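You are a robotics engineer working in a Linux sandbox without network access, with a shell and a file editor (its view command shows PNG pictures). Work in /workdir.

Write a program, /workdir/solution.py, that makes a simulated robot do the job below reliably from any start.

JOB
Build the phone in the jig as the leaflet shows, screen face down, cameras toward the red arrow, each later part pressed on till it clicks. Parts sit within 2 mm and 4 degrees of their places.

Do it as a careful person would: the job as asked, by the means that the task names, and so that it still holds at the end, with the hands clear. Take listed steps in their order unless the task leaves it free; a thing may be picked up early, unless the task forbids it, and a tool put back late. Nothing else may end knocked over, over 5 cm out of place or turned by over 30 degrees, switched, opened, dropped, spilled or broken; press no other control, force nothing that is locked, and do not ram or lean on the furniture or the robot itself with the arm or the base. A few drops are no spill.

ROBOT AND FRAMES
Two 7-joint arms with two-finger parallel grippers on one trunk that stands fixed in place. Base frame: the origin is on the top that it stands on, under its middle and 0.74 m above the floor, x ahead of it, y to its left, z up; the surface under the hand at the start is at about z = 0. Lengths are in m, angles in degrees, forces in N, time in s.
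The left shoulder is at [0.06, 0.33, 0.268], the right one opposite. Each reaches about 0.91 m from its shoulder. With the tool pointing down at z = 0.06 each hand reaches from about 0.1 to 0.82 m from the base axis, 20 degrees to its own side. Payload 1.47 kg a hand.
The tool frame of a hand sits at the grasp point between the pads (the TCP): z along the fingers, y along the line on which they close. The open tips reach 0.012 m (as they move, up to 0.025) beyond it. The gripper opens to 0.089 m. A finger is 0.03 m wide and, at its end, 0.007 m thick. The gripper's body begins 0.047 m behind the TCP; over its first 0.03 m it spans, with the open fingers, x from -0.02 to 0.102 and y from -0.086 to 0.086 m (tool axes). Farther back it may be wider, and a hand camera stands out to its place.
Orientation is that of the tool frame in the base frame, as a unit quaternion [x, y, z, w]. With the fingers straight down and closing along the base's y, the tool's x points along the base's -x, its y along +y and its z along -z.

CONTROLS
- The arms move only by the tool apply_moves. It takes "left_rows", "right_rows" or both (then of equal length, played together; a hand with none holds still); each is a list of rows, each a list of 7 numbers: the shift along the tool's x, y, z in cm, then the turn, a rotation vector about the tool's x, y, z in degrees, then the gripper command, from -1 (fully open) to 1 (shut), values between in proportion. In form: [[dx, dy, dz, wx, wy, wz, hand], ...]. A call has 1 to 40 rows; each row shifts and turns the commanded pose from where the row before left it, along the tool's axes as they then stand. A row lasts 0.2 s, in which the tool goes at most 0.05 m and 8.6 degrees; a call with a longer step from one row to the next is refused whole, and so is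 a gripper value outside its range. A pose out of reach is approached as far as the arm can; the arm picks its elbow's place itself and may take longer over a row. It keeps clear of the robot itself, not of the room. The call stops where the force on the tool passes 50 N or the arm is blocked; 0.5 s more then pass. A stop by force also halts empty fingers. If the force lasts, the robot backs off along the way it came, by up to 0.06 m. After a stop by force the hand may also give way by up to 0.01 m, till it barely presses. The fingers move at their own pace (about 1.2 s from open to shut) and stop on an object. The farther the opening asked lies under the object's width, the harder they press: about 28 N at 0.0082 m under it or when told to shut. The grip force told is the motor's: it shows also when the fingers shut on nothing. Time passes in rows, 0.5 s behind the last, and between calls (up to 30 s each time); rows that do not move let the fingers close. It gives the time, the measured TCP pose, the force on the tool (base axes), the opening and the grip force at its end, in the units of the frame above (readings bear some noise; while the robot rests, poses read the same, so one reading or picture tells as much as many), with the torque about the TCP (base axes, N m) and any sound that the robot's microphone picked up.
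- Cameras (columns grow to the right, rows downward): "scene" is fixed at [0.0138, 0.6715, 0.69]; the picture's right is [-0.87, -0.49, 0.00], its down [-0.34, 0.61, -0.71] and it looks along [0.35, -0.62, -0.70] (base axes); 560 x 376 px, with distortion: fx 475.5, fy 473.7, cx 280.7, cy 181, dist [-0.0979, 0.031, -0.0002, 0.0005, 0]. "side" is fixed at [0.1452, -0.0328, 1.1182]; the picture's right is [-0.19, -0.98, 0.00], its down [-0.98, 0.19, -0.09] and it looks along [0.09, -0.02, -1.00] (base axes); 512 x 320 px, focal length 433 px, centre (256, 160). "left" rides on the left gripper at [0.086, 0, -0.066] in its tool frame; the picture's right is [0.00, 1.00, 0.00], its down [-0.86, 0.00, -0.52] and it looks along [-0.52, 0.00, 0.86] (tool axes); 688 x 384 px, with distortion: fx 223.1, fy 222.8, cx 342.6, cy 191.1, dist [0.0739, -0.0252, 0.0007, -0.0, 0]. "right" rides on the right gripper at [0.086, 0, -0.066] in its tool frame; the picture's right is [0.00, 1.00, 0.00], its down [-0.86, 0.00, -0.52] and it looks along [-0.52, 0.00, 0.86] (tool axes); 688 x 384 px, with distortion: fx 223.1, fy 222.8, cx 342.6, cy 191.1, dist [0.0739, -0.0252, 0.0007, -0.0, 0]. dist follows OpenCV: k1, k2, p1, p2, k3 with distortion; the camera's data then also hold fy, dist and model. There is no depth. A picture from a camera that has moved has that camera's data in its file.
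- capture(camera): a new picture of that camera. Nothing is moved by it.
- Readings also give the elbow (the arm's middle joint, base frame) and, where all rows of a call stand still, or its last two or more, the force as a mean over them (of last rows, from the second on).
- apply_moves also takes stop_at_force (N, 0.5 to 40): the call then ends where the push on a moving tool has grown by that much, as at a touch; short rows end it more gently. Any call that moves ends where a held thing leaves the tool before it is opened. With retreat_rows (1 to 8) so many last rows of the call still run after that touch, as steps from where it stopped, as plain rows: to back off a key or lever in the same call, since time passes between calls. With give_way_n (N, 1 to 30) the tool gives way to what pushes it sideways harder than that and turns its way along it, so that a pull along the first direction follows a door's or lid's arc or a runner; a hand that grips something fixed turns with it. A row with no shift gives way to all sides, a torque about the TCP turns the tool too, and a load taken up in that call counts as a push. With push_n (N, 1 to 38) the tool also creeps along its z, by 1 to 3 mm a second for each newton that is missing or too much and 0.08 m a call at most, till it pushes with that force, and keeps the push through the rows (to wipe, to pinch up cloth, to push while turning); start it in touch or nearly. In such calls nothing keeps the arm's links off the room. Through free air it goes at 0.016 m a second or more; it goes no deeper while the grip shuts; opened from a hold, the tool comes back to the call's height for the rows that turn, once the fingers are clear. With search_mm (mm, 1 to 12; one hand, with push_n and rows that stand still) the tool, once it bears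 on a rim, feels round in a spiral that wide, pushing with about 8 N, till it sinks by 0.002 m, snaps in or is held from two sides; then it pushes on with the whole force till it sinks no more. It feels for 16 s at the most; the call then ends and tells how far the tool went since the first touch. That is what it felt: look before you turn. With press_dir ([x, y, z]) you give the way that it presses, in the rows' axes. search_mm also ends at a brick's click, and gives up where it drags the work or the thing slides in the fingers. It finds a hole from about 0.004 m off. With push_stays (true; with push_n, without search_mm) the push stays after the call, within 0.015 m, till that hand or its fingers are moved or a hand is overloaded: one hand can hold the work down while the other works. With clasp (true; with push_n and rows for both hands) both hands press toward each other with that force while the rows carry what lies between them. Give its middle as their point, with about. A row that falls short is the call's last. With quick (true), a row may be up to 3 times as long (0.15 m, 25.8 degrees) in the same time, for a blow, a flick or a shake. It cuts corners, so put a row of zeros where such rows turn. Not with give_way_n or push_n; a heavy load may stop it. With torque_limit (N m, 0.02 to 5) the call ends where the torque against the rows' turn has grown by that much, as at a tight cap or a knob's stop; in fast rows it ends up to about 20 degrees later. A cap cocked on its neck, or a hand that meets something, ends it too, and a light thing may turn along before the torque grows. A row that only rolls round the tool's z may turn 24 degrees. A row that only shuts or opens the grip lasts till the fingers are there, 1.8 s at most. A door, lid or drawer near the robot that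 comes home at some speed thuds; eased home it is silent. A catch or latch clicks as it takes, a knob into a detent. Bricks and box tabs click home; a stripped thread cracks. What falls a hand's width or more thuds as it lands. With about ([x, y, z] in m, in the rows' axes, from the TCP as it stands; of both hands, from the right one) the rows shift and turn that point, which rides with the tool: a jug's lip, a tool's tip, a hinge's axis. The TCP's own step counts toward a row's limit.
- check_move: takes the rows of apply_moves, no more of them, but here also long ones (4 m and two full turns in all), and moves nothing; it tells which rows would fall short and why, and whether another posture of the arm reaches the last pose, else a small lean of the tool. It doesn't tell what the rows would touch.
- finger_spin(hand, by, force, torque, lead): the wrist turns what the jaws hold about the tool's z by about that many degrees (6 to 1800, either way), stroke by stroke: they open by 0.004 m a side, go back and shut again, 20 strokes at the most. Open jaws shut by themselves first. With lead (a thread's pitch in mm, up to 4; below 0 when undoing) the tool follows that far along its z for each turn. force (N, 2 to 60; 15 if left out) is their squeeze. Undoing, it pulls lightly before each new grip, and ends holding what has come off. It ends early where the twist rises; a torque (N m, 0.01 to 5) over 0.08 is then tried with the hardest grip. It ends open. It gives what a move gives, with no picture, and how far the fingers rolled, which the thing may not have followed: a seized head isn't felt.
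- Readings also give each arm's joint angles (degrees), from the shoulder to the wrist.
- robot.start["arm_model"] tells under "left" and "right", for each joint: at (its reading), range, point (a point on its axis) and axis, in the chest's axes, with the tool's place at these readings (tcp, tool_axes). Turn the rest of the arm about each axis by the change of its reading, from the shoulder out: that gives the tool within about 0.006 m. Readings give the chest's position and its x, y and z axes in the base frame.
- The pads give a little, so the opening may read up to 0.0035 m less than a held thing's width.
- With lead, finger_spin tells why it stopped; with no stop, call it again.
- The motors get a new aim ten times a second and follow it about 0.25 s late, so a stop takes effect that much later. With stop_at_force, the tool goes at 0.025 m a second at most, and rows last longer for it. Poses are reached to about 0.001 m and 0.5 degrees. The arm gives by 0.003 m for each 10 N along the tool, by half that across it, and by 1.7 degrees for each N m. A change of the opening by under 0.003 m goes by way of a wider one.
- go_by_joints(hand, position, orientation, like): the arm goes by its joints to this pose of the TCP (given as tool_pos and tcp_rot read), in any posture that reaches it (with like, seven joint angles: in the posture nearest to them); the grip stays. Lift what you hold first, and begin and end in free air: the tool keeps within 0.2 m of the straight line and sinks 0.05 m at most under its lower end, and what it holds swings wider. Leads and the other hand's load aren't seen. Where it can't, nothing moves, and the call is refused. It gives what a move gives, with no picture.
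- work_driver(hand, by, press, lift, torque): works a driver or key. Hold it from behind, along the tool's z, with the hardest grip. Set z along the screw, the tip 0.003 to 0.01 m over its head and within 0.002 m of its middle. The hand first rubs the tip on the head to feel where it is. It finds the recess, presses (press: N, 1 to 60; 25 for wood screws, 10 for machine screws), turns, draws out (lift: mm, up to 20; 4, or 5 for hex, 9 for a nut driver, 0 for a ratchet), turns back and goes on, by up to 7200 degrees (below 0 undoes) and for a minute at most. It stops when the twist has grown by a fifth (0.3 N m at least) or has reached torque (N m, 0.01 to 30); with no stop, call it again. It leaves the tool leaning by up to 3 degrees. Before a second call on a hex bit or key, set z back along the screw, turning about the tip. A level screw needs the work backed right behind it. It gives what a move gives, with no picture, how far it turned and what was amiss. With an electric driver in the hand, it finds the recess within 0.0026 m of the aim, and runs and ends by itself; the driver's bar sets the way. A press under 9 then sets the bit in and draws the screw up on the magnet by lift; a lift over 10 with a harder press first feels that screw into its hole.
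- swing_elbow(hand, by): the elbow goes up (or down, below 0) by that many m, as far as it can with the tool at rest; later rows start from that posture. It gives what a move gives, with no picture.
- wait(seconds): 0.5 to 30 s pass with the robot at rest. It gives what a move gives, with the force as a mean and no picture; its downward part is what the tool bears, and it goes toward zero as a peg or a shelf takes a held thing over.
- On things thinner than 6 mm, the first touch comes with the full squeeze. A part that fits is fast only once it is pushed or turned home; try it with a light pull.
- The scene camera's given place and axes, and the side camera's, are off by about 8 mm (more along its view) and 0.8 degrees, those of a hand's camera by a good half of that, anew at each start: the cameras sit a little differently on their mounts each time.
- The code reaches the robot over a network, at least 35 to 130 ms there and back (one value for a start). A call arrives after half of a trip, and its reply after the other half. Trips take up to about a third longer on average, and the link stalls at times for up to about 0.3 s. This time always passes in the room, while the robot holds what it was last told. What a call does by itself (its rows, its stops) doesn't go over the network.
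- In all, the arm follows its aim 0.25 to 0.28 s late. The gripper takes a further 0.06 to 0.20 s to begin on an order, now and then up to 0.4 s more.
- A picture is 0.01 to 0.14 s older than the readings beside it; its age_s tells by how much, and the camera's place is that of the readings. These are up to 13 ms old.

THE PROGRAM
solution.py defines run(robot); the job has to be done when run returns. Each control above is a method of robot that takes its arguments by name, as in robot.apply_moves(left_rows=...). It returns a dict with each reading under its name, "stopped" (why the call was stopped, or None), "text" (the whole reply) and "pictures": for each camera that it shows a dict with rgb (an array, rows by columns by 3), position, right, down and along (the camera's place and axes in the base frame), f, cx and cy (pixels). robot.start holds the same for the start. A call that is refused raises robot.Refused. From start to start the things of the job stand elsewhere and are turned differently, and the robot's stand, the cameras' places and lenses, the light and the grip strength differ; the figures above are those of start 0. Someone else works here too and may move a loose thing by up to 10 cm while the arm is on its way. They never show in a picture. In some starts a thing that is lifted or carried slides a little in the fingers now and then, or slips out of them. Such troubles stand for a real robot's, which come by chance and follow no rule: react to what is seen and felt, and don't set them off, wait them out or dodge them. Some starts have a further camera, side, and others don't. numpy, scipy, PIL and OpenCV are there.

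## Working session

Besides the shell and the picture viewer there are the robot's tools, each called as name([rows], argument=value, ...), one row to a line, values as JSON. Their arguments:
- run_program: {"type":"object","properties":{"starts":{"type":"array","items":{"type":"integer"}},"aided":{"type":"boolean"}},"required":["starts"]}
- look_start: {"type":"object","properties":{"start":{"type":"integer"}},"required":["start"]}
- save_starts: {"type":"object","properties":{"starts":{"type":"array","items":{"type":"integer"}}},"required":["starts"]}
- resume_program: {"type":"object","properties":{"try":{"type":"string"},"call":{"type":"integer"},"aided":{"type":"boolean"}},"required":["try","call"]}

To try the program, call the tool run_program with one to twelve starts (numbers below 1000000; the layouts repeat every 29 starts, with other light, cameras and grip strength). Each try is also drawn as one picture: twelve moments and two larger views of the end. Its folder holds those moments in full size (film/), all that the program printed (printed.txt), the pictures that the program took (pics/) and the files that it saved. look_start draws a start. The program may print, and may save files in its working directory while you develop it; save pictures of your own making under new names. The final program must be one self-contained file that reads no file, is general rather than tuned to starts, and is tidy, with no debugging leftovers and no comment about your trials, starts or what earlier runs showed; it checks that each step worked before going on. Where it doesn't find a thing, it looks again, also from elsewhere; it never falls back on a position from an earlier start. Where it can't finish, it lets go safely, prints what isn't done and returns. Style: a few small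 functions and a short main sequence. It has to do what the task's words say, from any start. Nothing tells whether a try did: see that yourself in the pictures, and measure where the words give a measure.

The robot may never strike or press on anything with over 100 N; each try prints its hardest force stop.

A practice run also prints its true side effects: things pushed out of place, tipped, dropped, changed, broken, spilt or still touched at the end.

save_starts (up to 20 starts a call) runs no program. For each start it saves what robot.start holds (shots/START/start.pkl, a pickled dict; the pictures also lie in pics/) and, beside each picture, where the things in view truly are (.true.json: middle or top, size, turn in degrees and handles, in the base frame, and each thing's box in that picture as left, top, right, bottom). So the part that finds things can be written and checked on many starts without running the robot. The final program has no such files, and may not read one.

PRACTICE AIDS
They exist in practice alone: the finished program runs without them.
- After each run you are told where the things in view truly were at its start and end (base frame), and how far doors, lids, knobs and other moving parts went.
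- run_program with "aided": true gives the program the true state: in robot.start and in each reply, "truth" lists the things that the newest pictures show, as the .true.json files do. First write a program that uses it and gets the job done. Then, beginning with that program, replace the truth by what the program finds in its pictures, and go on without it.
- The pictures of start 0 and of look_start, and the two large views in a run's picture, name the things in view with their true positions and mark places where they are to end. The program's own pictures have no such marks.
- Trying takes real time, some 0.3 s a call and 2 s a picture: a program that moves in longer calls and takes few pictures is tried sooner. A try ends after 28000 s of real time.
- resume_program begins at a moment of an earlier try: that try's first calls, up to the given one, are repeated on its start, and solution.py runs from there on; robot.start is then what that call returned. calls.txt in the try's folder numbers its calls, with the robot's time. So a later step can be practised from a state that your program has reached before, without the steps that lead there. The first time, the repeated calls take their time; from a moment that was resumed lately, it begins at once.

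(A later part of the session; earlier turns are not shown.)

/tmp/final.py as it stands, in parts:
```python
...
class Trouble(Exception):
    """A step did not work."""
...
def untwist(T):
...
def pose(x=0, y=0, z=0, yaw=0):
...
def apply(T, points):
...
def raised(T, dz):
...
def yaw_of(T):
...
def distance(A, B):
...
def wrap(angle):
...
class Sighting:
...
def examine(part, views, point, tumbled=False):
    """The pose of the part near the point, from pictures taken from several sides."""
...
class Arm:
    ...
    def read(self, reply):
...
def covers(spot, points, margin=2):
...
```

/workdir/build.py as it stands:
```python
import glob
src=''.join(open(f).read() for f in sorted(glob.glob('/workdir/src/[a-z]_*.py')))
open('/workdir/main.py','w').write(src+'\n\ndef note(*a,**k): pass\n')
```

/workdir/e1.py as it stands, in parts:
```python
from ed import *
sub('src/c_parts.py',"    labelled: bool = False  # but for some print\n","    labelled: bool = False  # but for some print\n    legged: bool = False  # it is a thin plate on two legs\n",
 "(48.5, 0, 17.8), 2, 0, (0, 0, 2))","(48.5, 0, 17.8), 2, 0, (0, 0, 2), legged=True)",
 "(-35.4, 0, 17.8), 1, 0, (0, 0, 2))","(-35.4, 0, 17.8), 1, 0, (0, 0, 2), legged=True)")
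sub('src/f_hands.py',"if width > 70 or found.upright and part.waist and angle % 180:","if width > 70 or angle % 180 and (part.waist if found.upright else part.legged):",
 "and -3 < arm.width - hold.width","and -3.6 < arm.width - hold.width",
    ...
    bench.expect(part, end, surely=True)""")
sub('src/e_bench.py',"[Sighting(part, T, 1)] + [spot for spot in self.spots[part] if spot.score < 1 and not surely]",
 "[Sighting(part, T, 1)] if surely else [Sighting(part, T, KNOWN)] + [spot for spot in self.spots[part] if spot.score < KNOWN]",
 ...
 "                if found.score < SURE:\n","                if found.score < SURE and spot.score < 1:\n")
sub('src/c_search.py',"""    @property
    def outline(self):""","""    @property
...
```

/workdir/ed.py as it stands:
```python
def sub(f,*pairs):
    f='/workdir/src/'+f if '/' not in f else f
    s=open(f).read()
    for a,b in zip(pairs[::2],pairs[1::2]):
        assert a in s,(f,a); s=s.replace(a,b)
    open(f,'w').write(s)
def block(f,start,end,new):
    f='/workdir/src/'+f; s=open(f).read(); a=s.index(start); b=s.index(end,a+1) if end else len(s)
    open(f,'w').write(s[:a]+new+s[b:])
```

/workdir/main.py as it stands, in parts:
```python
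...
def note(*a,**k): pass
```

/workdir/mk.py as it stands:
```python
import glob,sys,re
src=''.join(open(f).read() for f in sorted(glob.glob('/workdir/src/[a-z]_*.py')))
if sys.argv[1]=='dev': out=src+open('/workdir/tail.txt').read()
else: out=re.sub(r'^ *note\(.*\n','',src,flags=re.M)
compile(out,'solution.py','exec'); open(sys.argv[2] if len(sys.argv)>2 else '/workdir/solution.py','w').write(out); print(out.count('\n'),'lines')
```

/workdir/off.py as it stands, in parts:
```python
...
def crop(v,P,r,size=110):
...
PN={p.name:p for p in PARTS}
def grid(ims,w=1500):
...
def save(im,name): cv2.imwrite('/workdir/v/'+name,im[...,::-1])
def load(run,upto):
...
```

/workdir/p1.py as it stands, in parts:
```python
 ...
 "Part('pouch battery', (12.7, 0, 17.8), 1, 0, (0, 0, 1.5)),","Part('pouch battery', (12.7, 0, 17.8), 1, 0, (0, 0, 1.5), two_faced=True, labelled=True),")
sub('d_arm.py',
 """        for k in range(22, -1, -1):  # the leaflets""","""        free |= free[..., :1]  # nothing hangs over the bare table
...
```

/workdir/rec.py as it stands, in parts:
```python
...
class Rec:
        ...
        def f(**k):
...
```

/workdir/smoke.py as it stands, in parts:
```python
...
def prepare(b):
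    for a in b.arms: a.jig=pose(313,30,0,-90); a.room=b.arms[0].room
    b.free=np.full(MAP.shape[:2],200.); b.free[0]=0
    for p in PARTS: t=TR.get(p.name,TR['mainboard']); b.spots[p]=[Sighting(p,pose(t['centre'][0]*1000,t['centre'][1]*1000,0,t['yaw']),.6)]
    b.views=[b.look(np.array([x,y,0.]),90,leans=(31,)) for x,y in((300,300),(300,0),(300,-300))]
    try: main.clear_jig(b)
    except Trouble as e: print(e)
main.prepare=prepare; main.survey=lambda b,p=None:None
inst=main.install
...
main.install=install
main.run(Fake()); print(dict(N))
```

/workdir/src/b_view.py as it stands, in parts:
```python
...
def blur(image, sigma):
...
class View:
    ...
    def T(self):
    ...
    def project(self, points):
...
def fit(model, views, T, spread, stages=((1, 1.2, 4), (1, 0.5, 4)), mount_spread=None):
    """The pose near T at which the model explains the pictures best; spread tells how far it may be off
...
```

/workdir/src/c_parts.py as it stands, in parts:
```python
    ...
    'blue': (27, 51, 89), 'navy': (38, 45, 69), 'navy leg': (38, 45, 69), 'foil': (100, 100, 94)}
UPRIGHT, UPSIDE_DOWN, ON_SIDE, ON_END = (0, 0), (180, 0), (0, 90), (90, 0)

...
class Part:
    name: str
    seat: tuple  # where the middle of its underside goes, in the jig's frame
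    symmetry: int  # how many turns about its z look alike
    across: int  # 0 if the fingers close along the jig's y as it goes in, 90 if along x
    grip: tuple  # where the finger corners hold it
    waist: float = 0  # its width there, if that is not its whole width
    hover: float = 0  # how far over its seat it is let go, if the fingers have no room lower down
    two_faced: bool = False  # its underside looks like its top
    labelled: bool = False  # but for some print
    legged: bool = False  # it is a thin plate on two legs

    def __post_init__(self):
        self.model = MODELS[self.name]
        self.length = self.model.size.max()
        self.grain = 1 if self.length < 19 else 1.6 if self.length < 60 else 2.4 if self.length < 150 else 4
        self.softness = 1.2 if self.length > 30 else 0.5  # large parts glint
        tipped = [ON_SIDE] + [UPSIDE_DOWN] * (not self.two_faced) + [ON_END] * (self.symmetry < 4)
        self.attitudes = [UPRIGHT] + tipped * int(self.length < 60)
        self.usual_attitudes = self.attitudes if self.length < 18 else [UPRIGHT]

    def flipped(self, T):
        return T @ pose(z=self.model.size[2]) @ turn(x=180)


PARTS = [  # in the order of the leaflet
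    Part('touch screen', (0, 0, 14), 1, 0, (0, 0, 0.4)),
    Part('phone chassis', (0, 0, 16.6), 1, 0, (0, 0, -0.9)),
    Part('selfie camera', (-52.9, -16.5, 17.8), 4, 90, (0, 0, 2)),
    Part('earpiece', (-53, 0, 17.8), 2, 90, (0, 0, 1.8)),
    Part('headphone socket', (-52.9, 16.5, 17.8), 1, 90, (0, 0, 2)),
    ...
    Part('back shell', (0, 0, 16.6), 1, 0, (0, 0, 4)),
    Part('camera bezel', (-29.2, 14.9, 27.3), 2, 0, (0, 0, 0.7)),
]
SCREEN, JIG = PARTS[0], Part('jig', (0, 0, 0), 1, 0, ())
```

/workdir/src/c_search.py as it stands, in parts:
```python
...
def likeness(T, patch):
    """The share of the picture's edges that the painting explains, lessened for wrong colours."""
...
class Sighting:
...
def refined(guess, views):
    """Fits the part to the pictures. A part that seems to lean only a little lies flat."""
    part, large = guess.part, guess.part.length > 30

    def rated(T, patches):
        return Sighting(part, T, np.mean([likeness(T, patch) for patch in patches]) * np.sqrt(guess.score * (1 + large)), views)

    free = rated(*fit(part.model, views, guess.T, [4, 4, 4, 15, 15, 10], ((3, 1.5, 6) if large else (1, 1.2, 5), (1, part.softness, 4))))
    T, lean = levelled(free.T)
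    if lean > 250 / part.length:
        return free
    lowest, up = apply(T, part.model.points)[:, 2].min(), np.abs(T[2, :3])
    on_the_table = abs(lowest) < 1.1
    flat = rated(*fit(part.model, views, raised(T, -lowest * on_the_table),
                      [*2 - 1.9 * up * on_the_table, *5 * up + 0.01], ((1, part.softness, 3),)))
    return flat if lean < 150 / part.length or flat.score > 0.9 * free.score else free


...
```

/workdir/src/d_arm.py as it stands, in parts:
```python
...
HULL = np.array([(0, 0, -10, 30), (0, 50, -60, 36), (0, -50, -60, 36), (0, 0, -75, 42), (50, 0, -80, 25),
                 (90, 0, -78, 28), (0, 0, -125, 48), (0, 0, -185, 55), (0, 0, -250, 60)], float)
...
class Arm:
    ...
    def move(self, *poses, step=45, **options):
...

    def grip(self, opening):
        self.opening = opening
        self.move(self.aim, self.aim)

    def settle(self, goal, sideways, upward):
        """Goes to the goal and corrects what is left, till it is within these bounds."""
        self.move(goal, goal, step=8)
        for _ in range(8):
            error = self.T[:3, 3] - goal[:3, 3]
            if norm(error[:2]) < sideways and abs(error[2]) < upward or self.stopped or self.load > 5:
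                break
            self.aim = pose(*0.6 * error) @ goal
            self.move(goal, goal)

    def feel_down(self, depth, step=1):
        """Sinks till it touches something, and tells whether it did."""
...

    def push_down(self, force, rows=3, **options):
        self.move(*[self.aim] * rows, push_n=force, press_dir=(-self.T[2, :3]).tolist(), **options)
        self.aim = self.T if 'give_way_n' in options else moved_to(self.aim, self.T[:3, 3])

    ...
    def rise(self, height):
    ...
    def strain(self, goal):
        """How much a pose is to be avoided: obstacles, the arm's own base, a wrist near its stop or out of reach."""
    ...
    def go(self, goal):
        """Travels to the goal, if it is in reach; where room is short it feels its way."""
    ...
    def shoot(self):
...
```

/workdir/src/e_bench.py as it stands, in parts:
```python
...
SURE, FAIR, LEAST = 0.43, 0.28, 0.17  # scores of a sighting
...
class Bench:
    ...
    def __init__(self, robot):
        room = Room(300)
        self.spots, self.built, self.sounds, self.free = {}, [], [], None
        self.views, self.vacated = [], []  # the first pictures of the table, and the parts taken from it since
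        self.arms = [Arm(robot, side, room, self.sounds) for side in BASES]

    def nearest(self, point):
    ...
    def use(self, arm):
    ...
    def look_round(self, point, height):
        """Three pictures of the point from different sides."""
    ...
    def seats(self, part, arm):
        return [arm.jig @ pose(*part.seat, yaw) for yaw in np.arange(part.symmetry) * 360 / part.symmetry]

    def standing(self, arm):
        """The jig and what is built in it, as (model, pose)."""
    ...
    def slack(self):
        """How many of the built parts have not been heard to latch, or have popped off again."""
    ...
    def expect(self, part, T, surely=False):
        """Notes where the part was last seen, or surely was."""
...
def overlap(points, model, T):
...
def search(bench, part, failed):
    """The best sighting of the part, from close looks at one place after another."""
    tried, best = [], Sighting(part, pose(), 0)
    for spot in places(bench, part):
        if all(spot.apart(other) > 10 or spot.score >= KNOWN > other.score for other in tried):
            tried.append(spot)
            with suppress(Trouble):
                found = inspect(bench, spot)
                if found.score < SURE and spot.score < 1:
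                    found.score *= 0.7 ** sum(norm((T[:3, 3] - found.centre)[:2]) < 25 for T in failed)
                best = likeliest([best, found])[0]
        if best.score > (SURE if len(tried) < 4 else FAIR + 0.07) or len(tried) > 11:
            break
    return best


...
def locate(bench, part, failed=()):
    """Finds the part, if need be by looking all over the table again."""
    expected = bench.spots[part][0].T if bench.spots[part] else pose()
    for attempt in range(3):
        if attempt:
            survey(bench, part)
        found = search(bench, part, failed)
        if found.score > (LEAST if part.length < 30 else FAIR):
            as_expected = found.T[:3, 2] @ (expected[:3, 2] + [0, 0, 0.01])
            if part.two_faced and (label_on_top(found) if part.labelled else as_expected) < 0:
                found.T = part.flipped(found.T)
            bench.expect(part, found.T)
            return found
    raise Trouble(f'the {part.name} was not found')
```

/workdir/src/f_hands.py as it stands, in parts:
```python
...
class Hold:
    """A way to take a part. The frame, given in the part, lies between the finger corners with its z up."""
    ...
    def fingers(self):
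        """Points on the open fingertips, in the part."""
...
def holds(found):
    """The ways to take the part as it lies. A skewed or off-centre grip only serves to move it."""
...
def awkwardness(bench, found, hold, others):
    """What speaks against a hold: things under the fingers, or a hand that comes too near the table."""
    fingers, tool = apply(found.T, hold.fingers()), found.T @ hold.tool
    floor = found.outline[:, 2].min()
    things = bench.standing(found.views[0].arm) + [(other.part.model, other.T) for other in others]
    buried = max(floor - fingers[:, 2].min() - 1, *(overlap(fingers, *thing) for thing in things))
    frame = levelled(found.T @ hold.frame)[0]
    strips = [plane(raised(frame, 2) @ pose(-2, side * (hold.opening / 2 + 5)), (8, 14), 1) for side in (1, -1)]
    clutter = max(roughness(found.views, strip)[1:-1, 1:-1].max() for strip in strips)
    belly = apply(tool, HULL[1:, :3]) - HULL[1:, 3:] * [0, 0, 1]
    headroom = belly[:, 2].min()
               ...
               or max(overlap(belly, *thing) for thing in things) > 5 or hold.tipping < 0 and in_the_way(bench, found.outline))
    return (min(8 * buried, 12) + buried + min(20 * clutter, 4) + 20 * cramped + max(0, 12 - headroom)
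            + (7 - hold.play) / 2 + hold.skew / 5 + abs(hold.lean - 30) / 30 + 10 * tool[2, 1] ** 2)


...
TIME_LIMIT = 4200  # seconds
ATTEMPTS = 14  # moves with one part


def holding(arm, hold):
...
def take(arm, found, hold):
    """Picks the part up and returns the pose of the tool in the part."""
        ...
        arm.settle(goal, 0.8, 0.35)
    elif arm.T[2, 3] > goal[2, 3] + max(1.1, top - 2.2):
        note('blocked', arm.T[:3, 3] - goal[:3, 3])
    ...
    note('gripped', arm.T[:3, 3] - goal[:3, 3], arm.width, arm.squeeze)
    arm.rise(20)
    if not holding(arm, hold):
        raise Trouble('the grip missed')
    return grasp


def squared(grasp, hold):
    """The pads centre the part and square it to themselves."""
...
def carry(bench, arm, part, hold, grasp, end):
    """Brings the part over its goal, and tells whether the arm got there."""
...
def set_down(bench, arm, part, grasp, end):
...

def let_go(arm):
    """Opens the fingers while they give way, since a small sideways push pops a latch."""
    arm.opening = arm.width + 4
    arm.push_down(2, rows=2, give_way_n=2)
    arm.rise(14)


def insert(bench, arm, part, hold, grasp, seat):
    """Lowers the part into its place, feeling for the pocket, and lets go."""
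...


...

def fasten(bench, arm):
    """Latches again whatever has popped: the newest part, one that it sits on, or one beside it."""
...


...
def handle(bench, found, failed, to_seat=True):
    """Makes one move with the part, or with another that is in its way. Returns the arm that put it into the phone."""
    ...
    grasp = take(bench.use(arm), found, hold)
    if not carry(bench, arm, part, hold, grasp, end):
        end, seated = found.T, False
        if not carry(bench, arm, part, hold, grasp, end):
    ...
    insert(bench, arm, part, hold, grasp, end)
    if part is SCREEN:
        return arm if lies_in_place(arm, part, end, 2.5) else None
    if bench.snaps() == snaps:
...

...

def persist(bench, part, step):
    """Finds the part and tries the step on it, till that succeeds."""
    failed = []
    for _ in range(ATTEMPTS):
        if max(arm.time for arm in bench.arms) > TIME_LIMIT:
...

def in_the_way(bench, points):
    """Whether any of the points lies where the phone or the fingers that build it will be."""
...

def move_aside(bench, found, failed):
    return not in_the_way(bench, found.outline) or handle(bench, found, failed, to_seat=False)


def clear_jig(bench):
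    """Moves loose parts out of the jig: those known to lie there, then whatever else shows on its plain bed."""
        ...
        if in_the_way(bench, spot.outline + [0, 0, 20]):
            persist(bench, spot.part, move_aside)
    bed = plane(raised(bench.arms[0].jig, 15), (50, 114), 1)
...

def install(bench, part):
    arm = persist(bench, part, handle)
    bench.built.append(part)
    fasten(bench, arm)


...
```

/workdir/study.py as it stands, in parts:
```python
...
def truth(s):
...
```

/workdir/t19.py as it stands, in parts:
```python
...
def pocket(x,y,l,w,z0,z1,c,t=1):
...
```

View /workdir/v/a.png

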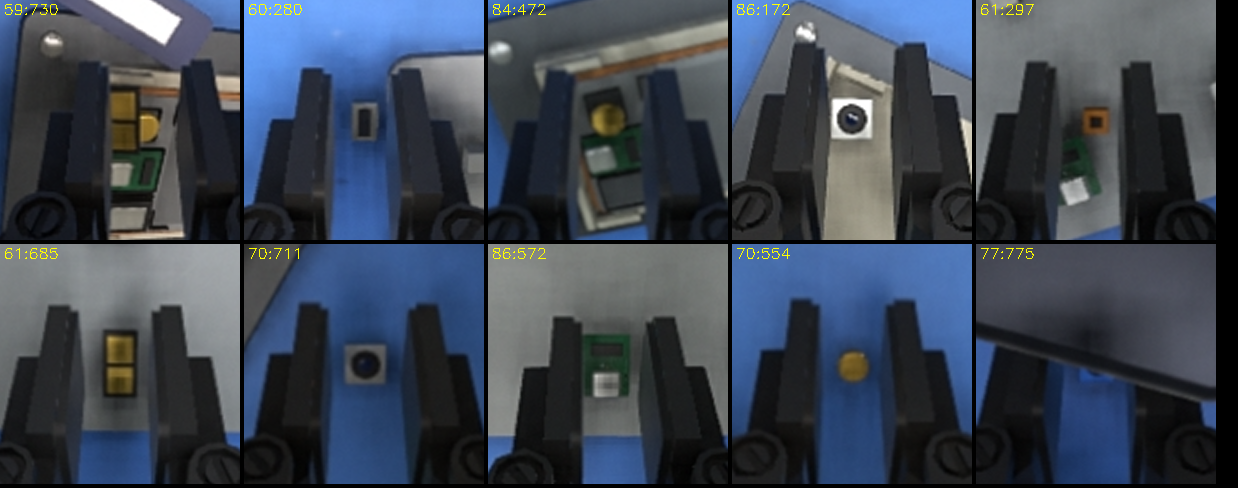

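```bash
cd /workdir && export OMP_NUM_THREADS=1 OPENBLAS_NUM_THREADS=1 && grep -n 'def sees_table' -B16 -A10 src/b_view.py | cut -d- -f2- | cut -c1-170; cat > t63.py <<'E'
from off import *
import re
part=PN['vibration motor']
for run,upto in (('033_start64',960),('032_start26',600)):
    b,V=load(run,upto); cs=sorted(V); out=[]
    for m in re.finditer(r'^(\d+)/\d+ examined vibration motor 3 ([\d.]+) \[(.*?)\] \S+ (\S+) \w+ T\[(.*?)\]',open(f'runs/{run}/log.txt').read(),re.M):
        c=int(m.group(1)); P=np.array(m.group(3).split(),float); ok=norm(P-np.array(m.group(5).split(),float))<4
        if c>upto or float(m.group(2))<.1: continue
        vs=[V[k] for k in cs if k<=c][-3:]; r=[]
        for s in(.5,1.2):
            part.softness=s; f=examine(part,vs,P,True); r.append('%.2f/%.0f'%(f.score,np.degrees(np.arccos(f.T[2,2]))))
        out.append('TF'[not ok]+' '+' '.join(r))
    print(' | '.join(out))
E
python t63.py; cat runs/033_*/log.txt runs/029_*/log.txt | grep 'before grip.* t0 z' | sed -E 's/.*grip [^[]*\[[^ ]+ [^ ]+ ([^]]+)\] T\[ *[-0-9]+ +[-0-9]+ +([0-9]+)\].*z\[ *([-0-9]+) .*/\3 \1 \2/' | awk '{n[$1]++; s[$1]+=$2-$3; q[$1]+=($2-$3)^2} END{for(k in n) if(n[k]>3) printf "foot %s n %d mean %.2f rms %.2f\n",k,n[k],s[k]/n[k],sqrt(q[k]/n[k])}'
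```

```text
        small = [cv2.resize(np.float32(image), None, fx=1 / 8, fy=1 / 8, interpolation=cv2.INTER_AREA)
                 for image in ((self.rgb / self.arm.cast).max(2) * self.unhidden(), self.unhidden())]
        level = blur(small[0], 4.5) / (blur(small[1], 4.5) + 1e-6) + 1
        return cv2.resize(level, self.rgb.shape[1::-1])[..., None] * np.float32(self.arm.cast)

    @lru_cache(maxsize=6)
    def relit(self, grain):
        """The picture in per cent of the light round about, with no detail finer than the grain."""
        return blur(self.rgb / self.light() * 100, max(0.3, 0.45 * grain * self.focal[0] / self.T[2, 3]))

    def sample(self, points, grain):
        """The colours at a grid of points, and which of them are in sight."""
        pixels = np.float32(self.project(points))
        return (cv2.remap(self.relit(grain), pixels, None, cv2.INTER_LINEAR),
                cv2.erode(cv2.remap(self.unhidden(), pixels, None, cv2.INTER_NEAREST), np.ones((5, 5))))

80:    def sees_table(self, points, purity=1):
        """Which points stand before the blue table, and so in free air. A higher purity rules out teal."""
        r, g, b = cv2.split(cv2.blur(self.rgb, (3, 3)) / self.arm.cast)
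        blue = cv2.morphologyEx(np.uint8((b > 1.4 * r + 10) & (b > purity * g)), cv2.MORPH_OPEN, np.ones((7, 7)))
        u, v = np.round(self.project(points)).astype(int).T
        return np.pad(blue, 1)[np.clip(v + 1, 0, blue.shape[0] + 1), np.clip(u + 1, 0, blue.shape[1] + 1)] > 0


# ---------------------------------------------------------------- painted models

def box(x, y, length, width, bottom, top, colour, radius=0):
T 0.33/90 0.37/90 | T 0.28/90 0.33/90 | T 0.25/90 0.29/90 | F 0.10/0 0.11/0 | F 0.33/0 0.38/0 | T 0.27/90 0.31/90
F 0.20/0 0.24/0 | F 0.35/0 0.40/0 | T 0.27/90 0.33/90 | F 0.35/0 0.42/0 | F 0.19/90 0.23/90 | T 0.29/90 0.35/90 | T 0.24/90 0.29/90 | T 0.24/90 0.30/90 | F 0.34/0 0.41/17 | F 0.27/0 0.33/0 | F 0.21/0 0.25/0 | T 0.28/90 0.33/90 | F 0.13/0 0.15/0
foot 0 n 195 mean 0.13 rms 0.51
foot 6 n 34 mean 0.13 rms 0.73
foot 13 n 184 mean -0.49 rms 1.18
foot 14 n 22 mean 0.32 rms 0.48
```

```bash
cd /workdir && cp -r src src_bak_033 && cat > e2.py <<'E'
from ed import *
sub('b_view.py','''    def sees_table(self, points, purity=1):
        """Which points stand before the blue table, and so in free air. A higher purity rules out teal."""
        r, g, b = cv2.split(cv2.blur(self.rgb, (3, 3)) / self.arm.cast)
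        blue = cv2.morphologyEx(np.uint8((b > 1.4 * r + 10) & (b > purity * g)), cv2.MORPH_OPEN, np.ones((7, 7)))
        u, v = np.round(self.project(points)).astype(int).T
        return np.pad(blue, 1)[np.clip(v + 1, 0, blue.shape[0] + 1), np.clip(u + 1, 0, blue.shape[1] + 1)] > 0
''','''    @lru_cache(maxsize=6)
    def blue(self, purity):
        """The pixels that show the blue table, with a rim that does not. A higher purity rules out teal."""
        r, g, b = cv2.split(cv2.blur(self.rgb, (3, 3)) / self.arm.cast)
        return np.pad(cv2.morphologyEx(np.uint8((b > 1.4 * r + 10) & (b > purity * g)), cv2.MORPH_OPEN, np.ones((7, 7))), 1) > 0

    def sees_table(self, points, purity=1):
        """Which points stand before the table, and so in free air."""
        u, v = np.clip(np.round(self.project(points)) + 1, 0, np.add(self.rgb.shape[1::-1], 1)).astype(int).T
        return self.blue(purity)[v, u]
''')
sub('c_parts.py',"    two_faced: bool = False","    pocket: bool = True  # False if it goes onto a flat face\n    two_faced: bool = False",
 "(0, 0, -0.9))","(0, 0, -0.9), pocket=False)","(0, 0, 0.7))","(0, 0, 0.7), pocket=False)",
 "SCREEN, JIG = PARTS[0], Part(","SCREEN, CHASSIS, JIG = *PARTS[:2], Part(",
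 "UPRIGHT, UPSIDE_DOWN, ON_SIDE","LEVELS = (0, 6, 13.2)  # the table, the parts boards and the blocks on them\nUPRIGHT, UPSIDE_DOWN, ON_SIDE")
sub('c_search.py','''    lowest, up = apply(T, part.model.points)[:, 2].min(), np.abs(T[2, :3])
    on_the_table = abs(lowest) < 1.1
    flat = rated(*fit(part.model, views, raised(T, -lowest * on_the_table),
                      [*2 - 1.9 * up * on_the_table, *5 * up + 0.01], ((1, part.softness, 3),)))
''','''    gap, up = min(apply(T, part.model.points)[:, 2].min() - LEVELS, key=abs), np.abs(T[2, :3])
    on_a_level = abs(gap) < 1.6
    flat = rated(*fit(part.model, views, raised(T, -gap * on_a_level),
                      [*2 - 1.9 * up * on_a_level, *5 * up + 0.01], ((1, part.softness, 3),)))
''')
sub('d_arm.py','''        for _ in range(8):
            error =''','''        for gain in (0.6, 0.4) + (0.3,) * 8:
            error =''',"pose(*0.6 * error)","pose(*gain * error)",
'''    def grip(self, opening):''','''    def over(self, goal):
        return self.T[2, 3] - goal[2, 3]

    def grip(self, opening):''',
'''    def push_down(self, force, rows=3, **options):
        self.move(*[self.aim] * rows, push_n''','''    def push_down(self, force, rows=3, shift=(0, 0), **options):
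        self.move(*[pose(*shift) @ self.aim] * rows, step=2, push_n''')
sub('e_bench.py','''        self.arms = [Arm''','''        self.offset = pose()  # how far the chassis lies from its place in the jig
        self.arms = [Arm''',"[arm.jig @ pose(*part.seat, yaw)","[arm.jig @ self.offset @ pose(*part.seat, yaw)",
 "0.7 ** sum(norm((T[:3, 3] - found.centre)[:2]) < 25 for T in failed)","0.8 ** sum(norm((T[:3, 3] - found.centre)[:2]) < 25 for T in failed)",
 "found = search(bench, part, failed)","found = search(bench, part, failed if attempt < 2 else ())")
sub('f_hands.py','''    belly = apply(tool, HULL[1:, :3])''','''    low = fingers[(fingers[:, 2] < 6.5) & (np.abs(apply(inv(tool), fingers)[:, 1]) > hold.opening / 2)]
    off_table = np.sum(~np.any([view.sees_table(low) for view in found.views], 0)) * (floor < 2)
    belly = apply(tool, HULL[1:, :3])''',
 "min(20 * clutter, 4) + 20 * cramped + max(0, 12 - headroom)\n            + (7","min(20 * clutter, 4) + min(2 * off_table, 10) + 20 * cramped\n            + max(0, 12 - headroom) + (7",
 "elif arm.T[2, 3] > goal[2, 3] + max(1.1, top - 2.2):","elif arm.over(goal) > max(1.1, top - 2.2):",
 "ATTEMPTS = 14  # moves with one part\n","ATTEMPTS = 16  # moves with one part\nNUDGES = [(0, -0.5), (0, 0.5), (0, 0), (-0.6, 0), (0.6, 0), (0, 0), (0, -1), (0, 1), *product((-0.6, 0.6), repeat=2)]\n")
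block('f_hands.py','def insert(','def fasten(','''def seen_grasp(arm, part, hold, grasp):
    """The grasp as a picture shows it, if the part has slid in the fingers."""
    held, (patch,) = fit(part.model, [arm.shoot()], arm.T @ inv(grasp), [1.5, 1.5, 0.3, 1, 1, 1])
    seen = squared(inv(held) @ arm.T, hold)
    note('in hand', likeness(held, patch), untwist(inv(arm.T @ inv(grasp)) @ held)[:3], np.degrees(untwist(inv(arm.T @ inv(grasp)) @ held)[3:]), arm.width, truth=part.name)
    return seen if likeness(held, patch) > 0.3 and distance(inv(seen), inv(grasp)) > 0.8 else grasp


def push_home(bench, arm, heard):
    """Pushes down, gently and then firmly, till there is a new sound or the hand gets no deeper."""
    for force in (3, 5):
        for _ in range(5):
            before = arm.T
            if len(bench.sounds) == heard:
                arm.push_down(force)
                note('push', force, arm.T[:3, 3] - before[:3, 3], arm.load, bench.sounds[heard:])
            if arm.over(before) > -1:
                break


def feel_in(bench, arm, part, goal):
    """Sinks to the goal and, if the part comes down on a rim, feels round for its pocket."""
    heard = len(bench.sounds)
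    arm.feel_down(arm.over(goal) + 2)
    note('touch', (arm.T - goal)[:3, 3] @ arm.jig[:3, :3], bench.sounds[heard:])
    if part is not SCREEN:
        push_home(bench, arm, heard)
    if part.pocket and len(bench.sounds) == heard and arm.over(goal) > 0.2:
        arm.push_down(3, search_mm=2)
        note('search', (arm.T - goal)[:3, 3] @ arm.jig[:3, :3], bench.sounds[heard:], arm.stopped, arm.width)


def dab_in(bench, arm, goal):
    """Lowers a large part at one spot after another till it goes in, since dragging it would pop latches."""
    heard, height = len(bench.sounds), arm.over(goal)
    for count, nudge in enumerate(NUDGES):
        if len(bench.sounds) > heard:
            break
        arm.feel_down(height + 2)
        note('touch', (arm.T - goal)[:3, 3] @ arm.jig[:3, :3], bench.sounds[heard:], count)
        if arm.over(goal) < 5 or count > 5:
            push_home(bench, arm, heard)
        if 'snap' in bench.sounds[heard:] and arm.over(goal) < 5 or len(bench.sounds) == heard and arm.over(goal) < 0.6:
            return True
        arm.rise(height - arm.over(goal))
        arm.settle(pose(*arm.jig[:3, :3] @ [*nudge, height]) @ goal, 0.6, 1)
    return False


def insert(bench, arm, part, hold, grasp, seat):
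    """Puts the part into its place, and tells whether it was let go there."""
    goal = seat @ seen_grasp(arm, part, hold, grasp)
    arm.settle(raised(goal, max(3, 0.9 * part.model.size[2]) + 2.5 * (part.length > 60)), 0.45, 1)
    bench.expect(part, seat)
    if not holding(arm, hold):
        raise Trouble('the part was lost over its place')
    if part.hover:
        arm.settle(raised(goal, part.hover), 0.35, 0.3)
        note('hover', (arm.T - goal)[:3, 3] @ arm.jig[:3, :3], bench.slack(), arm.load)
        arm.grip(arm.width + 4)
        arm.rise(14)
        return True
    if part.length < 30 or part is SCREEN or not part.pocket:
        feel_in(bench, arm, part, goal)
    elif not dab_in(bench, arm, goal):
        return False
    let_go(arm)
    return True


def touch(arm, point, heading):
    """Brings the corners of the shut fingers down on the point."""
    goal = pose(*point, heading) @ Hold(pose(), 0, 30).tool
    arm.opening = 0
    if not arm.go(raised(goal, 17)):
        raise Trouble('the hand did not get over the part')
    arm.grip(0)
    arm.settle(raised(goal, 5), 1, 1)
    arm.feel_down(10)
    note('press', arm.T[:3, 3] - goal[:3, 3], arm.sounds.count('snap') - arm.sounds.count('pop'))


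def press(bench, arm, part):
    """Presses on the middle of the part till it clicks."""
    seat, snaps = bench.seats(part, arm)[0], bench.snaps()
    top = max(overlap(seat[None, :3, 3], *thing) for thing in bench.standing(arm) + [(part.model, seat)])
    note('to press', part.name)
    touch(arm, raised(seat, top)[:3, 3], yaw_of(arm.T))
    for force in (3, 5):
        if bench.snaps() == snaps:
            arm.push_down(force)
            note('pressed', force, bench.slack())


''')
block('f_hands.py','''    if not carry(bench, arm, part, hold, grasp, end):
        end, seated''','''    if part is SCREEN:
        return arm if''','''    arrived, snaps = carry(bench, arm, part, hold, grasp, end), bench.snaps()
    if arrived and not seated:
        return set_down(bench, arm, part, grasp, end)
    if not arrived or not insert(bench, arm, part, hold, grasp, end):
        put_back(bench, arm, found, hold, grasp)
        return fasten(bench, arm)
''')
sub('f_hands.py','''def let_go(arm):''','''def put_back(bench, arm, found, hold, grasp):
    if not carry(bench, arm, found.part, hold, grasp, found.T):
        raise Trouble('the arm is stuck')
    set_down(bench, arm, found.part, grasp, found.T)


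def let_go(arm):''',
'''def move_aside(bench, found, failed):
    return not in_the_way(bench, found.outline) or handle(bench, found, failed, to_seat=False)
''','''def drag_inward(bench, found):
    """Slides a part out of a corner of the jig, with the shut fingers on its top."""
    arm = bench.use(bench.nearest(found.centre)[0])
    inward = arm.jig[:3, :2] @ -np.sign(apply(inv(arm.jig), found.centre)[:2]) * 0.7
    touch(arm, 2 * found.centre - found.foot + 4 * inward, np.degrees(np.arctan2(inward[1], inward[0])) + 90)
    arm.push_down(3, shift=18 * inward)
    note('dragged', found.centre, truth=found.part.name)
    arm.rise(17)
    bench.expect(found.part, pose(*12 * inward) @ found.T)


def move_aside(bench, found, failed):
    if not in_the_way(bench, found.outline):
        return True
    if len(failed) % 3 != 1:
        return handle(bench, found, failed, to_seat=False)
    failed.append(pose())
    return drag_inward(bench, found)
''',
'''def install(bench, part):
    arm = persist(bench, part, handle)
    bench.built.append(part)
    fasten(bench, arm)
''','''def measure_chassis(bench):
    """The chassis latches where it is put, and the later parts have to go by it."""
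    views = bench.look_round(apply(bench.arms[0].jig, CHASSIS.seat), 45)
    seat = bench.seats(CHASSIS, views[0].arm)[0]
    T, patches = fit(CHASSIS.model, [view for view in views if view.arm is views[0].arm], seat, [2, 2, 0.1, 0.1, 0.1, 3])
    note('chassis', (inv(seat) @ T)[:2, 3], yaw_of(inv(seat) @ T), [likeness(T, patch) for patch in patches], truth=CHASSIS.name)
    if np.mean([likeness(T, patch) for patch in patches]) > FAIR:
        bench.offset = pose(*(inv(seat) @ T)[:2, 3], 0, yaw_of(inv(seat) @ T))


def install(bench, part):
    arm = persist(bench, part, handle)
    bench.built.append(part)
    fasten(bench, arm)
    if part is CHASSIS:
        measure_chassis(bench)
''',
'''    """Brings the corners of the shut fingers down on the point."""
    goal = pose(*point, heading) @ Hold(pose(), 0, 30).tool
    arm.opening = 0
    if not arm.go(raised(goal, 17)):
        raise Trouble('the hand did not get over the part')
''','''    """Brings the corners of the shut fingers down on the point, with this heading or else another."""
    goals = [pose(*point, heading + angle) @ Hold(pose(), 0, 30).tool for angle in (0, 180, 90, 270)]
    arm.opening = 0
    goal = next((goal for goal in sorted(goals, key=lambda goal: arm.strain(goal) > 6) if arm.go(raised(goal, 17))), None)
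    if goal is None:
        raise Trouble('the hand did not get over the part')
''')
E
python e2.py && python build.py && cat > t64.py <<'E'
from off import *
import re,collections
C=collections.Counter()
for run in sys.argv[1:]:
    b,V=load(run,9999); cs=sorted(V); log=open(f'runs/{run}/log.txt').read()
    for m in re.finditer(r'^(\d+)/\d+ examined (.*) (\d) [\d.]+ \[(.*?)\].*\n\d+/\d+ plan \2 \w+ \S+ lean (\d+) (\S+) 0 headings (\S+).*\n(?:.*\n){0,4}?.*(gripped|blocked) (\[.*\])',log,re.M):
        P=np.array(m.group(4).split(),float); part=PN[m.group(2)]
        if P[2]>7: continue
        f=examine(part,[V[k] for k in cs if k<=int(m.group(1))][-int(m.group(3)):],P)
        H=[h for h in holds(f) if h.lean==int(m.group(5)) and not h.skew]
        if not H: continue
        hold=min(H,key=lambda h:abs(wrap(yaw_of(f.T@h.tool)-float(m.group(7))))); fingers,tool=apply(f.T,hold.fingers()),f.T@hold.tool
        low=fingers[(fingers[:,2]<6.5)&(np.abs(apply(inv(tool),fingers)[:,1])>hold.opening/2)]
        n=np.sum(~np.any([v.sees_table(low) for v in f.views],0)); C[m.group(8),n>0]+=1
        if n or m.group(8)=='blocked': print(run[-2:],m.group(1),part.name,n,len(low),m.group(8),m.group(9))
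print(C)
E
export OMP_NUM_THREADS=1 OPENBLAS_NUM_THREADS=1; time python t64.py 033_start60 033_start64 033_start77 033_start70 033_start84 033_start76
```

```text
60 273 earpiece 14 28 blocked [-0.3 0.4 4.7]
60 299 earpiece 14 28 blocked [0.1 0.1 4.3]
60 318 earpiece 10 20 blocked [0.5 0.0 4.6]
64 599 vibration motor 24 48 gripped [0.1 -0.0 4.7]
76 259 earpiece 15 48 blocked [0.6 -0.6 2.6]
76 277 earpiece 15 48 gripped [0.0 -0.5 0.0]
Counter({('gripped', np.False_): 48, ('blocked', np.True_): 4, ('gripped', np.True_): 2})
real	0m38.590s
user	0m37.817s
sys	0m0.692s
```

```bash
cd /workdir && cat > e3.py <<'E'
from ed import *
sub('f_hands.py',"            note('pressed', force, bench.slack())\n","            note('pressed', force, bench.slack())\n    arm.rise(17)\n","+ 2.5 * (part.length > 60)","+ 3 * (part.length > 60)",
'''def persist(bench, part, step):
    """Finds the part and tries the step on it, till that succeeds."""
    failed = []
    for _ in range(ATTEMPTS):''','''def persist(bench, part, *steps):
    """Finds the part and tries the steps on it by turns, till one succeeds."""
    failed = []
    for step in (steps * ATTEMPTS)[:ATTEMPTS]:''',"part, move_aside)","part, move_aside, drag_inward)")
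block('f_hands.py','def drag_inward(','def clear_jig(','''def move_aside(bench, found, failed):
    return not in_the_way(bench, found.outline) or handle(bench, found, failed, to_seat=False)


def drag_inward(bench, found, failed):
    """Slides a part on the jig's bed away from the stops, with the shut fingers on its top."""
    arm = bench.nearest(found.centre)[0]
    if not covers(Sighting(SCREEN, arm.jig, 1), found.centre):
        return move_aside(bench, found, failed)
    inward = arm.jig[:3, :2] @ np.sign(apply(inv(arm.jig), found.centre)[:2]) * -0.7
    touch(bench.use(arm), 2 * found.centre - found.foot + 4 * inward, np.degrees(np.arctan2(inward[1], inward[0])) + 90)
    arm.push_down(3, shift=18 * inward)
    note('dragged', found.centre, truth=found.part.name)
    arm.rise(17)
    return bench.expect(found.part, pose(*12 * inward) @ found.T)


''')
E
python e3.py && python build.py; awk '/== built headphone/{f=1} /== built mainboard/{exit} f' runs/033_start76/log.txt | grep -v -E 'straight|near \[\]|before grip' | sed 's/examined/ex/; s/headings/h/; s/vibration //' | cut -c1-105 | head -60
```

```text
352/70 == built headphone socket cpu 88 t 573.40
360/72 ex port board 2 0.57 [346.2 186.4 15.3] -97.47 0.00 False T[346 186  15] y-98.0 t0 z[13 18]
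362/72 plan port board left 3.39 lean 18 0 0 h 82.53 89.99 True 0 crowd 0
370/73 gripped [0.3 -0.5 -0.2] 9.00 19.40
374/74 in hand 0.66 [0.1 0.6 -0.0] [0.0 -0.8 0.3] 9.00 T[313 -17  36] y-90.0 t0 z[33 38]
377/74 touch [-0.2 -0.1 1.2] 0
378/74 push [-0.5 -0.6 0.3] -1
380/74 == built port board cpu 90 t 604.60
386/76 ex motor 2 0.63 [191.3 268.3 2.1] 10.59 0.00 False T[191 269   2] y-90.0 t0 z[0 4]
388/76 plan motor left 1.42 lean 45 0 0 h 10.59 -0.01 True 0 crowd 0
396/77 gripped [-0.4 -0.1 -0.3] 9.20 16.60
400/78 in hand 0.53 [0.1 -0.1 -0.0] [0.0 0.1 -0.0] 9.20 T[296 -19  34] y-95.0 t0 z[32 36]
402/78 touch [-0.6 -0.2 1.3] 0
403/78 push [-0.9 0.4 0.2] -1
405/78 == built motor cpu 91 t 635.50
413/80 ex loudspeaker 2 0.74 [430.3 328.0 2.4] 5.15 0.00 False T[430 328   2] y-175.0 t0 z[0 5]
415/80 plan loudspeaker left 3.85 lean 30 0 0 h -84.85 -0.01 True 0 crowd 0
422/81 gripped [0.6 -0.2 -0.3] 18.00 15.10
427/82 in hand 0.78 [-0.1 0.0 0.1] [-2.1 0.2 0.0] 18.00 T[330 -18  37] y-90.0 t0 z[35 40]
429/82 touch [-0.1 -0.2 7.0] 0
430/82 push [-0.2 0.0 6.9] 0
431/82 push [-0.3 0.1 6.9] 0
432/82 search [1.3 -3.3 4.9] 0 False 18.00
438/82 press loudspeaker [0.6 -0.2 5.7] 0
439/82 pressed 3 [0.7 0.1 5.5] 0
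440/82 pressed 5 [0.6 0.2 5.2] 0
452/84 ex loudspeaker 2 0.66 [335.2 -17.9 26.0] 92.40 0.00 True T[335 -18  26] y-87.0 t2 z[23 29]
454/84 plan loudspeaker right 4.00 lean 30 0 0 h 2.40 0.08 True 0 crowd 0
468/85 gripped [0.4 -0.2 -0.2] 18.20 15.70
472/86 in hand 0.81 [0.2 -0.3 0.1] [-1.4 0.6 0.5] 18.20 T[331 -18  36] y-90.0 t2 z[33 39]
474/86 touch [1.1 -0.3 5.6] 0
475/86 push [0.9 0.3 5.5] 0
476/86 push [1.1 0.2 5.3] 0
477/86 search [1.0 1.7 0.0] 0 True 18.20
483/86 press loudspeaker [-0.5 0.1 0.9] -1
484/86 == built loudspeaker cpu 95 t 772.40
490/88 ex mainboard 2 0.61 [244.8 -244.8 14.8] -93.02 0.00 False T[ 245 -245   15] y-93.0 t0 z[13 17]
492/88 plan mainboard right 2.39 lean 30 0 0 h 86.98 90.08 True 0 crowd 0
510/89 gripped [0.2 -0.2 0.3] 48.10 15.30
514/90 in hand 0.56 [-0.2 -0.3 0.3] [1.3 2.1 0.0] 48.10 T[313  58  36] y-90.0 t0 z[34 38]
517/90 touch [-0.3 -0.0 0.7] -1
```

```bash
cd /workdir && cat > t65.py <<'E'
from off import *
b,V=load('033_start76',515); ims=[]
for c in (400,427,449,452,514):
    c=max(k for k in V if k<=c); v=V[c]; im=crop(v,np.array([315,-12,20.]),45,290).copy(); ims.append(im); t=v.truth['touch screen']; print(c,t['centre'],t['yaw'],t['tilt'],t['foot_top_z'])
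save(grid(ims),'a.png')
E
OMP_NUM_THREADS=1 python t65.py; python - <<'E'
import pickle,glob,numpy as np
L=pickle.load(open('/workdir/runs/033_start76/lite.pkl','rb'))
for c in range(402,406): r=L[c][2]; print(c,r['left_tool_pos'],r['left_force'],r['left_grip_width'],r['left_gripper_force'],r['text'][:90].replace('\n','/'))
for f in sorted(glob.glob('/workdir/runs/033_*/lite.pkl')+glob.glob('/workdir/runs/029_*/lite.pkl')):
    L=pickle.load(open(f,'rb')); seen=False; o=[]
    for i,(n,k,r) in enumerate(L):
        seen|='snap' in r['text']
        for t in r.get('truth') or []:
            if seen and t['name']=='touch screen' and t['foot_top_z'][1]>0.0185: o.append(i)
    if o: print(f[-20:-9],o[:3],o[-1])
E
```

```text
400 [0.313, 0.03, 0.015] -90.0 0 [0.014, 0.017]
427 [0.316, 0.025, 0.018] -86.0 2 [0.014, 0.022]
449 [0.316, 0.029, 0.018] -87.0 2 [0.014, 0.021]
452 [0.316, 0.029, 0.018] -87.0 2 [0.014, 0.021]
514 [0.313, 0.03, 0.015] -90.0 0 [0.014, 0.017]
402 [0.3021, -0.0184, 0.0489] [0.6, 0.8, 1.0] 0.0092 16.0 stopped in row 4 (left hand): the force on the tool changed by as much as was asked; the c
403 [0.3019, -0.0179, 0.0477] [-0.4, 2.1, 3.9] 0.0092 16.0 heard: snap
404 [0.3015, -0.0184, 0.0473] [-0.3, -0.3, 2.0] 0.0133 0.0 
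405 [0.3019, -0.0182, 0.0594] [0.6, -0.4, -0.8] 0.0133 0.4 
029_start30 [390, 391, 392] 766
029_start38 [335] 335
033_start60 [671] 671
033_start76 [405, 406, 407] 476
033_start82 [455, 456, 457] 487
```

View /workdir/v/a.png

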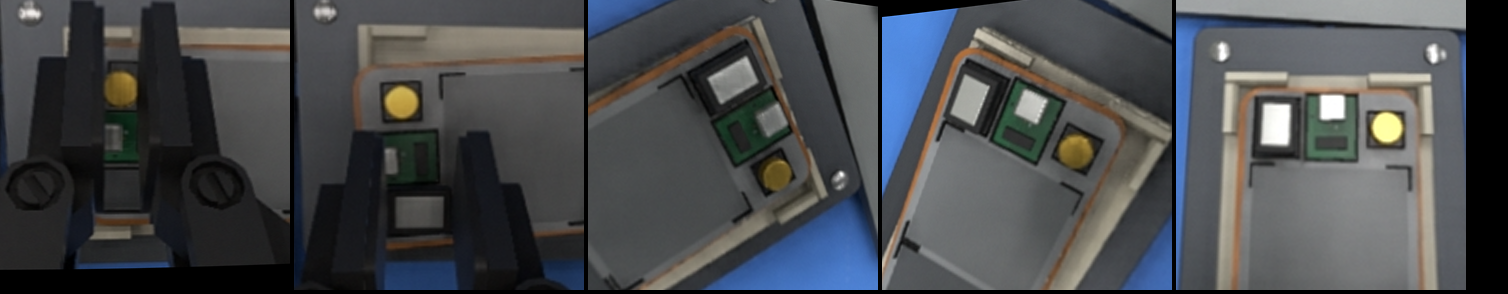

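```bash
cd /workdir && python - <<'E'
import pickle,glob,re,numpy as np
for run,c in (('033_start76',405),('029_start30',390),('029_start38',335),('033_start60',671),('033_start82',455)):
    L=pickle.load(open(f'/workdir/runs/{run}/lite.pkl','rb')); pl=[l for l in open(f'/workdir/runs/{run}/log.txt') if ' plan ' in l and int(l.split('/')[0])<c][-1]; print(run,pl[:80].strip())
    for i in range(c-3,c+2):
        n,k,r=L[i]
        if n!='apply_moves': continue
        h='left' if 'left_rows' in k else 'right'; t=[t for t in r.get('truth') or [] if t['name']=='touch screen']
        print(' ',i,[x[:4] for x in k if x[-4:]!='rows' and x!='press_dir'],np.array(r[h+'_tool_pos'])*1000,r[h+'_force'],round(r[h+'_grip_width']*1000,1),r[h+'_gripper_force'],re.findall('heard: (.*)',r['text']),*[(t['centre'],t['yaw'],t['foot_top_z']) for t in t])
E
```

```text
033_start76 388/76 plan vibration motor left 1.42 lean 45 0 0 headings 10.59 -0.01 True 0 cr
  402 ['stop'] [302.1 -18.4  48.9] [0.6, 0.8, 1.0] 9.2 16.0 [] ([0.313, 0.03, 0.015], -90.0, [0.014, 0.017])
  403 ['push'] [301.9 -17.9  47.7] [-0.4, 2.1, 3.9] 9.2 16.0 ['snap'] ([0.313, 0.03, 0.015], -90.0, [0.014, 0.017])
  404 ['push', 'give'] [301.5 -18.4  47.3] [-0.3, -0.3, 2.0] 13.3 0.0 [] ([0.313, 0.03, 0.015], -90.0, [0.014, 0.017])
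  405 [] [301.9 -18.2  59.4] [0.6, -0.4, -0.8] 13.3 0.4 [] ([0.313, 0.03, 0.025], -90.0, [0.02, 0.03])
029_start30 368/66 plan vibration motor left 0.42 lean 30 0 0 headings -13.63 -0.18 True 0
  387 ['stop'] [295.1 -18.   48.6] [0.0, -0.5, -0.3] 9.1 13.8 [] ([0.313, 0.03, 0.015], -90.0, [0.014, 0.017])
  388 ['push'] [295.1 -17.7  48.3] [0.9, 3.0, 4.8] 9.1 14.0 [] ([0.313, 0.03, 0.015], -90.0, [0.014, 0.017])
  389 ['push', 'give'] [295.  -17.9  47.7] [-0.1, -1.9, 0.5] 13.4 0.1 [] ([0.313, 0.03, 0.015], -90.0, [0.014, 0.017])
  390 [] [294.2 -17.4  60.9] [-0.6, 0.1, -1.1] 13.4 0.0 [] ([0.312, 0.031, 0.026], -91.0, [0.022, 0.03])
  391 [] [294.2 -17.3  66.9] [0.6, 0.1, -0.7] 9.2 17.6 [] ([0.313, 0.025, 0.017], -89.0, [0.014, 0.021])
029_start38 320/60 plan port board left 4.00 lean 30 0 0 headings -87.17 -90.19 True 0
  332 [] [313.4 176.7  64.5] [0.3, -0.2, -0.1] 9.5 17.6 [] ([0.313, 0.23, 0.015], -90.0, [0.014, 0.017])
  334 [] [312.2 178.4  51.5] [-1.2, 0.4, -0.2] 9.5 17.7 [] ([0.313, 0.23, 0.015], -90.0, [0.014, 0.017])
  335 [] [313.3 177.4  52.7] [-1.4, -0.9, -0.5] 9.5 18.3 [] ([0.313, 0.23, 0.016], -90.0, [0.014, 0.019])
  336 ['stop'] [314.2 176.6  50.4] [0.3, 0.9, 0.4] 9.5 17.9 [] ([0.313, 0.23, 0.015], -90.0, [0.014, 0.017])
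033_start60 653/101 plan zoom camera left 3.35 lean 18 0 0 headings -23.84 -89.83 True 0 cro
  668 [] [326.5 257.3  55.2] [0.8, 0.6, 0.2] 10.8 14.6 [] ([0.313, 0.23, 0.015], -90.0, [0.014, 0.017])
  669 [] [327.5 257.1  55.1] [0.1, 0.4, 0.0] 10.8 14.6 [] ([0.313, 0.23, 0.015], -90.0, [0.014, 0.017])
  670 [] [327.6 257.9  55.2] [0.0, -0.6, 0.0] 10.8 14.6 [] ([0.313, 0.23, 0.015], -90.0, [0.014, 0.017])
  671 ['stop'] [327.8 257.9  51.9] [0.3, 0.6, -0.5] 10.8 14.8 ['snap'] ([0.313, 0.23, 0.017], -90.0, [0.014, 0.02])
  672 ['push', 'give'] [327.1 258.1  50.7] [0.4, 0.1, 0.5] 15.2 0.0 [] ([0.313, 0.23, 0.015], -90.0, [0.014, 0.017])
033_start82 424/77 plan mainboard right 3.85 lean 18 0 0 headings 77.63 90.06 True 0 crowd 0
  452 ['stop'] [313.5 152.3  45.7] [0.2, 0.8, 0.6] 48.1 12.6 [] ([0.313, 0.13, 0.015], -90.0, [0.014, 0.017])
  453 ['push'] [313.1 152.1  44.8] [-1.9, -0.4, 3.1] 48.1 12.5 ['snap'] ([0.313, 0.13, 0.015], -90.0, [0.014, 0.017])
  454 ['push', 'give'] [313.1 151.6  43.1] [0.1, 1.2, 0.5] 53.2 2.2 [] ([0.313, 0.13, 0.015], -90.0, [0.014, 0.017])
  455 [] [313.4 152.   57.6] [-0.1, 1.1, -0.7] 52.8 1.8 [] ([0.314, 0.131, 0.025], -90.0, [0.014, 0.036])
```

```bash
cd /workdir && cat > e4.py <<'E'
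from ed import *
sub('f_hands.py','''    """Opens the fingers while they give way, since a small sideways push pops a latch."""
    arm.opening = arm.width + 4
    arm.push_down(2, rows=2, give_way_n=2)
    arm.rise(14)
''','''    """Opens the fingers while they give way, since a small sideways push pops a latch,
    and then wider, so that they take no rim along."""
    arm.opening = arm.width + 4
    arm.push_down(2, rows=2, give_way_n=2)
    arm.rise(2)
    arm.grip(arm.width + 8)
    arm.rise(12)
''','''    arm.rise(20)
    if not holding(arm, hold):
        raise Trouble('the grip missed')
''','''    if holding(arm, hold):
        arm.rise(20)
    if not holding(arm, hold):
        arm.grip(hold.opening if arm.over(goal) < 6 else arm.opening)
        raise Trouble('the grip missed')
''')
E
python e4.py && python - <<'E'
import sys; sys.path.insert(0,'/workdir')
from ed import *
sub('f_hands.py','''    if holding(arm, hold):
        arm.rise(20)
    if not holding(arm, hold):
        arm.grip(hold.opening if arm.over(goal) < 6 else arm.opening)
        raise Trouble('the grip missed')
''','''    if not holding(arm, hold):
        arm.grip(hold.opening)
        raise Trouble('the grip missed')
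    arm.rise(20)
    if not holding(arm, hold):
        raise Trouble('the part slipped out as it was lifted')
''')
E
python build.py; python mk.py dev; export OMP_NUM_THREADS=1 OPENBLAS_NUM_THREADS=1; sed -i 's/^main.run(Fake()); print(dict(N))/import signal\ndef bye(*a): print(dict(N)); sys.exit()\nsignal.signal(signal.SIGTERM,bye)\nmain.run(Fake()); print(dict(N))/; s/^    try: main.clear_jig(b)/    try: main.drag_inward(b,Sighting(PARTS[10],pose(294,-21,14),1),[]); main.clear_jig(b)/' smoke.py; sed -i 's/^main.prepare=prepare;/main.PARTS[2:]=main.PARTS[16:]+main.PARTS[2:16]; main.prepare=prepare;/' smoke.py; timeout 120 python smoke.py 1 2>&1 | tail -8; grep -h gripped runs/033_*/log.txt | awk '$NF<8{n++} END{print n, NR}'; cat runs/033_*/log.txt | grep -A1 gripped | awk '/gripped/{g=$NF; next} /TROUBLE/{g=99} {if(g!="" && g<8) print g, $2; g=""}'
```

```text
1776 lines
{'straightened': 145, 'press': 1, 'dragged': 1, 'examined': 95, 'near': 30, 'rival': 10, 'bed': 4, 'in the bed': 4, 'plan': 30, 'before grip': 23, 'gripped': 20, 'set down': 20, 'TROUBLE': 26, 'the hand did not get to the part': 7, 'no grip was found for the camera bezel': 7, 'edges': 3, 'the part is no longer there': 3, 'gave up': 3, 'no grip was found for the phone chassis': 2, 'no grip was found for the wide camera': 1, 'no grip was found for the back shell': 5, 'no grip was found for the selfie camera': 1}
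14 273
6.40 set
```

```bash
cd /workdir && export OMP_NUM_THREADS=1 OPENBLAS_NUM_THREADS=1; sed 's/^main.run(Fake())/main.neighbours=lambda *a:[]; main.is_something_else=lambda *a:False; main.clear_jig=lambda b:None; main.SURE=.1\nmain.run(Fake())/' smoke.py > smoke2.py; timeout 100 python smoke2.py 2 2>&1 | tail -8
```

```text
{'straightened': 90, 'press': 1, 'dragged': 1, 'examined': 56, 'plan': 33, 'before grip': 27, 'gripped': 22, 'set down': 21, 'TROUBLE': 13, 'the hand did not get to the part': 6, 'edges': 6, 'the part is no longer there': 5, 'no grip was found for the touch screen': 1, 'gave up': 2, 'the grip missed': 1}
```

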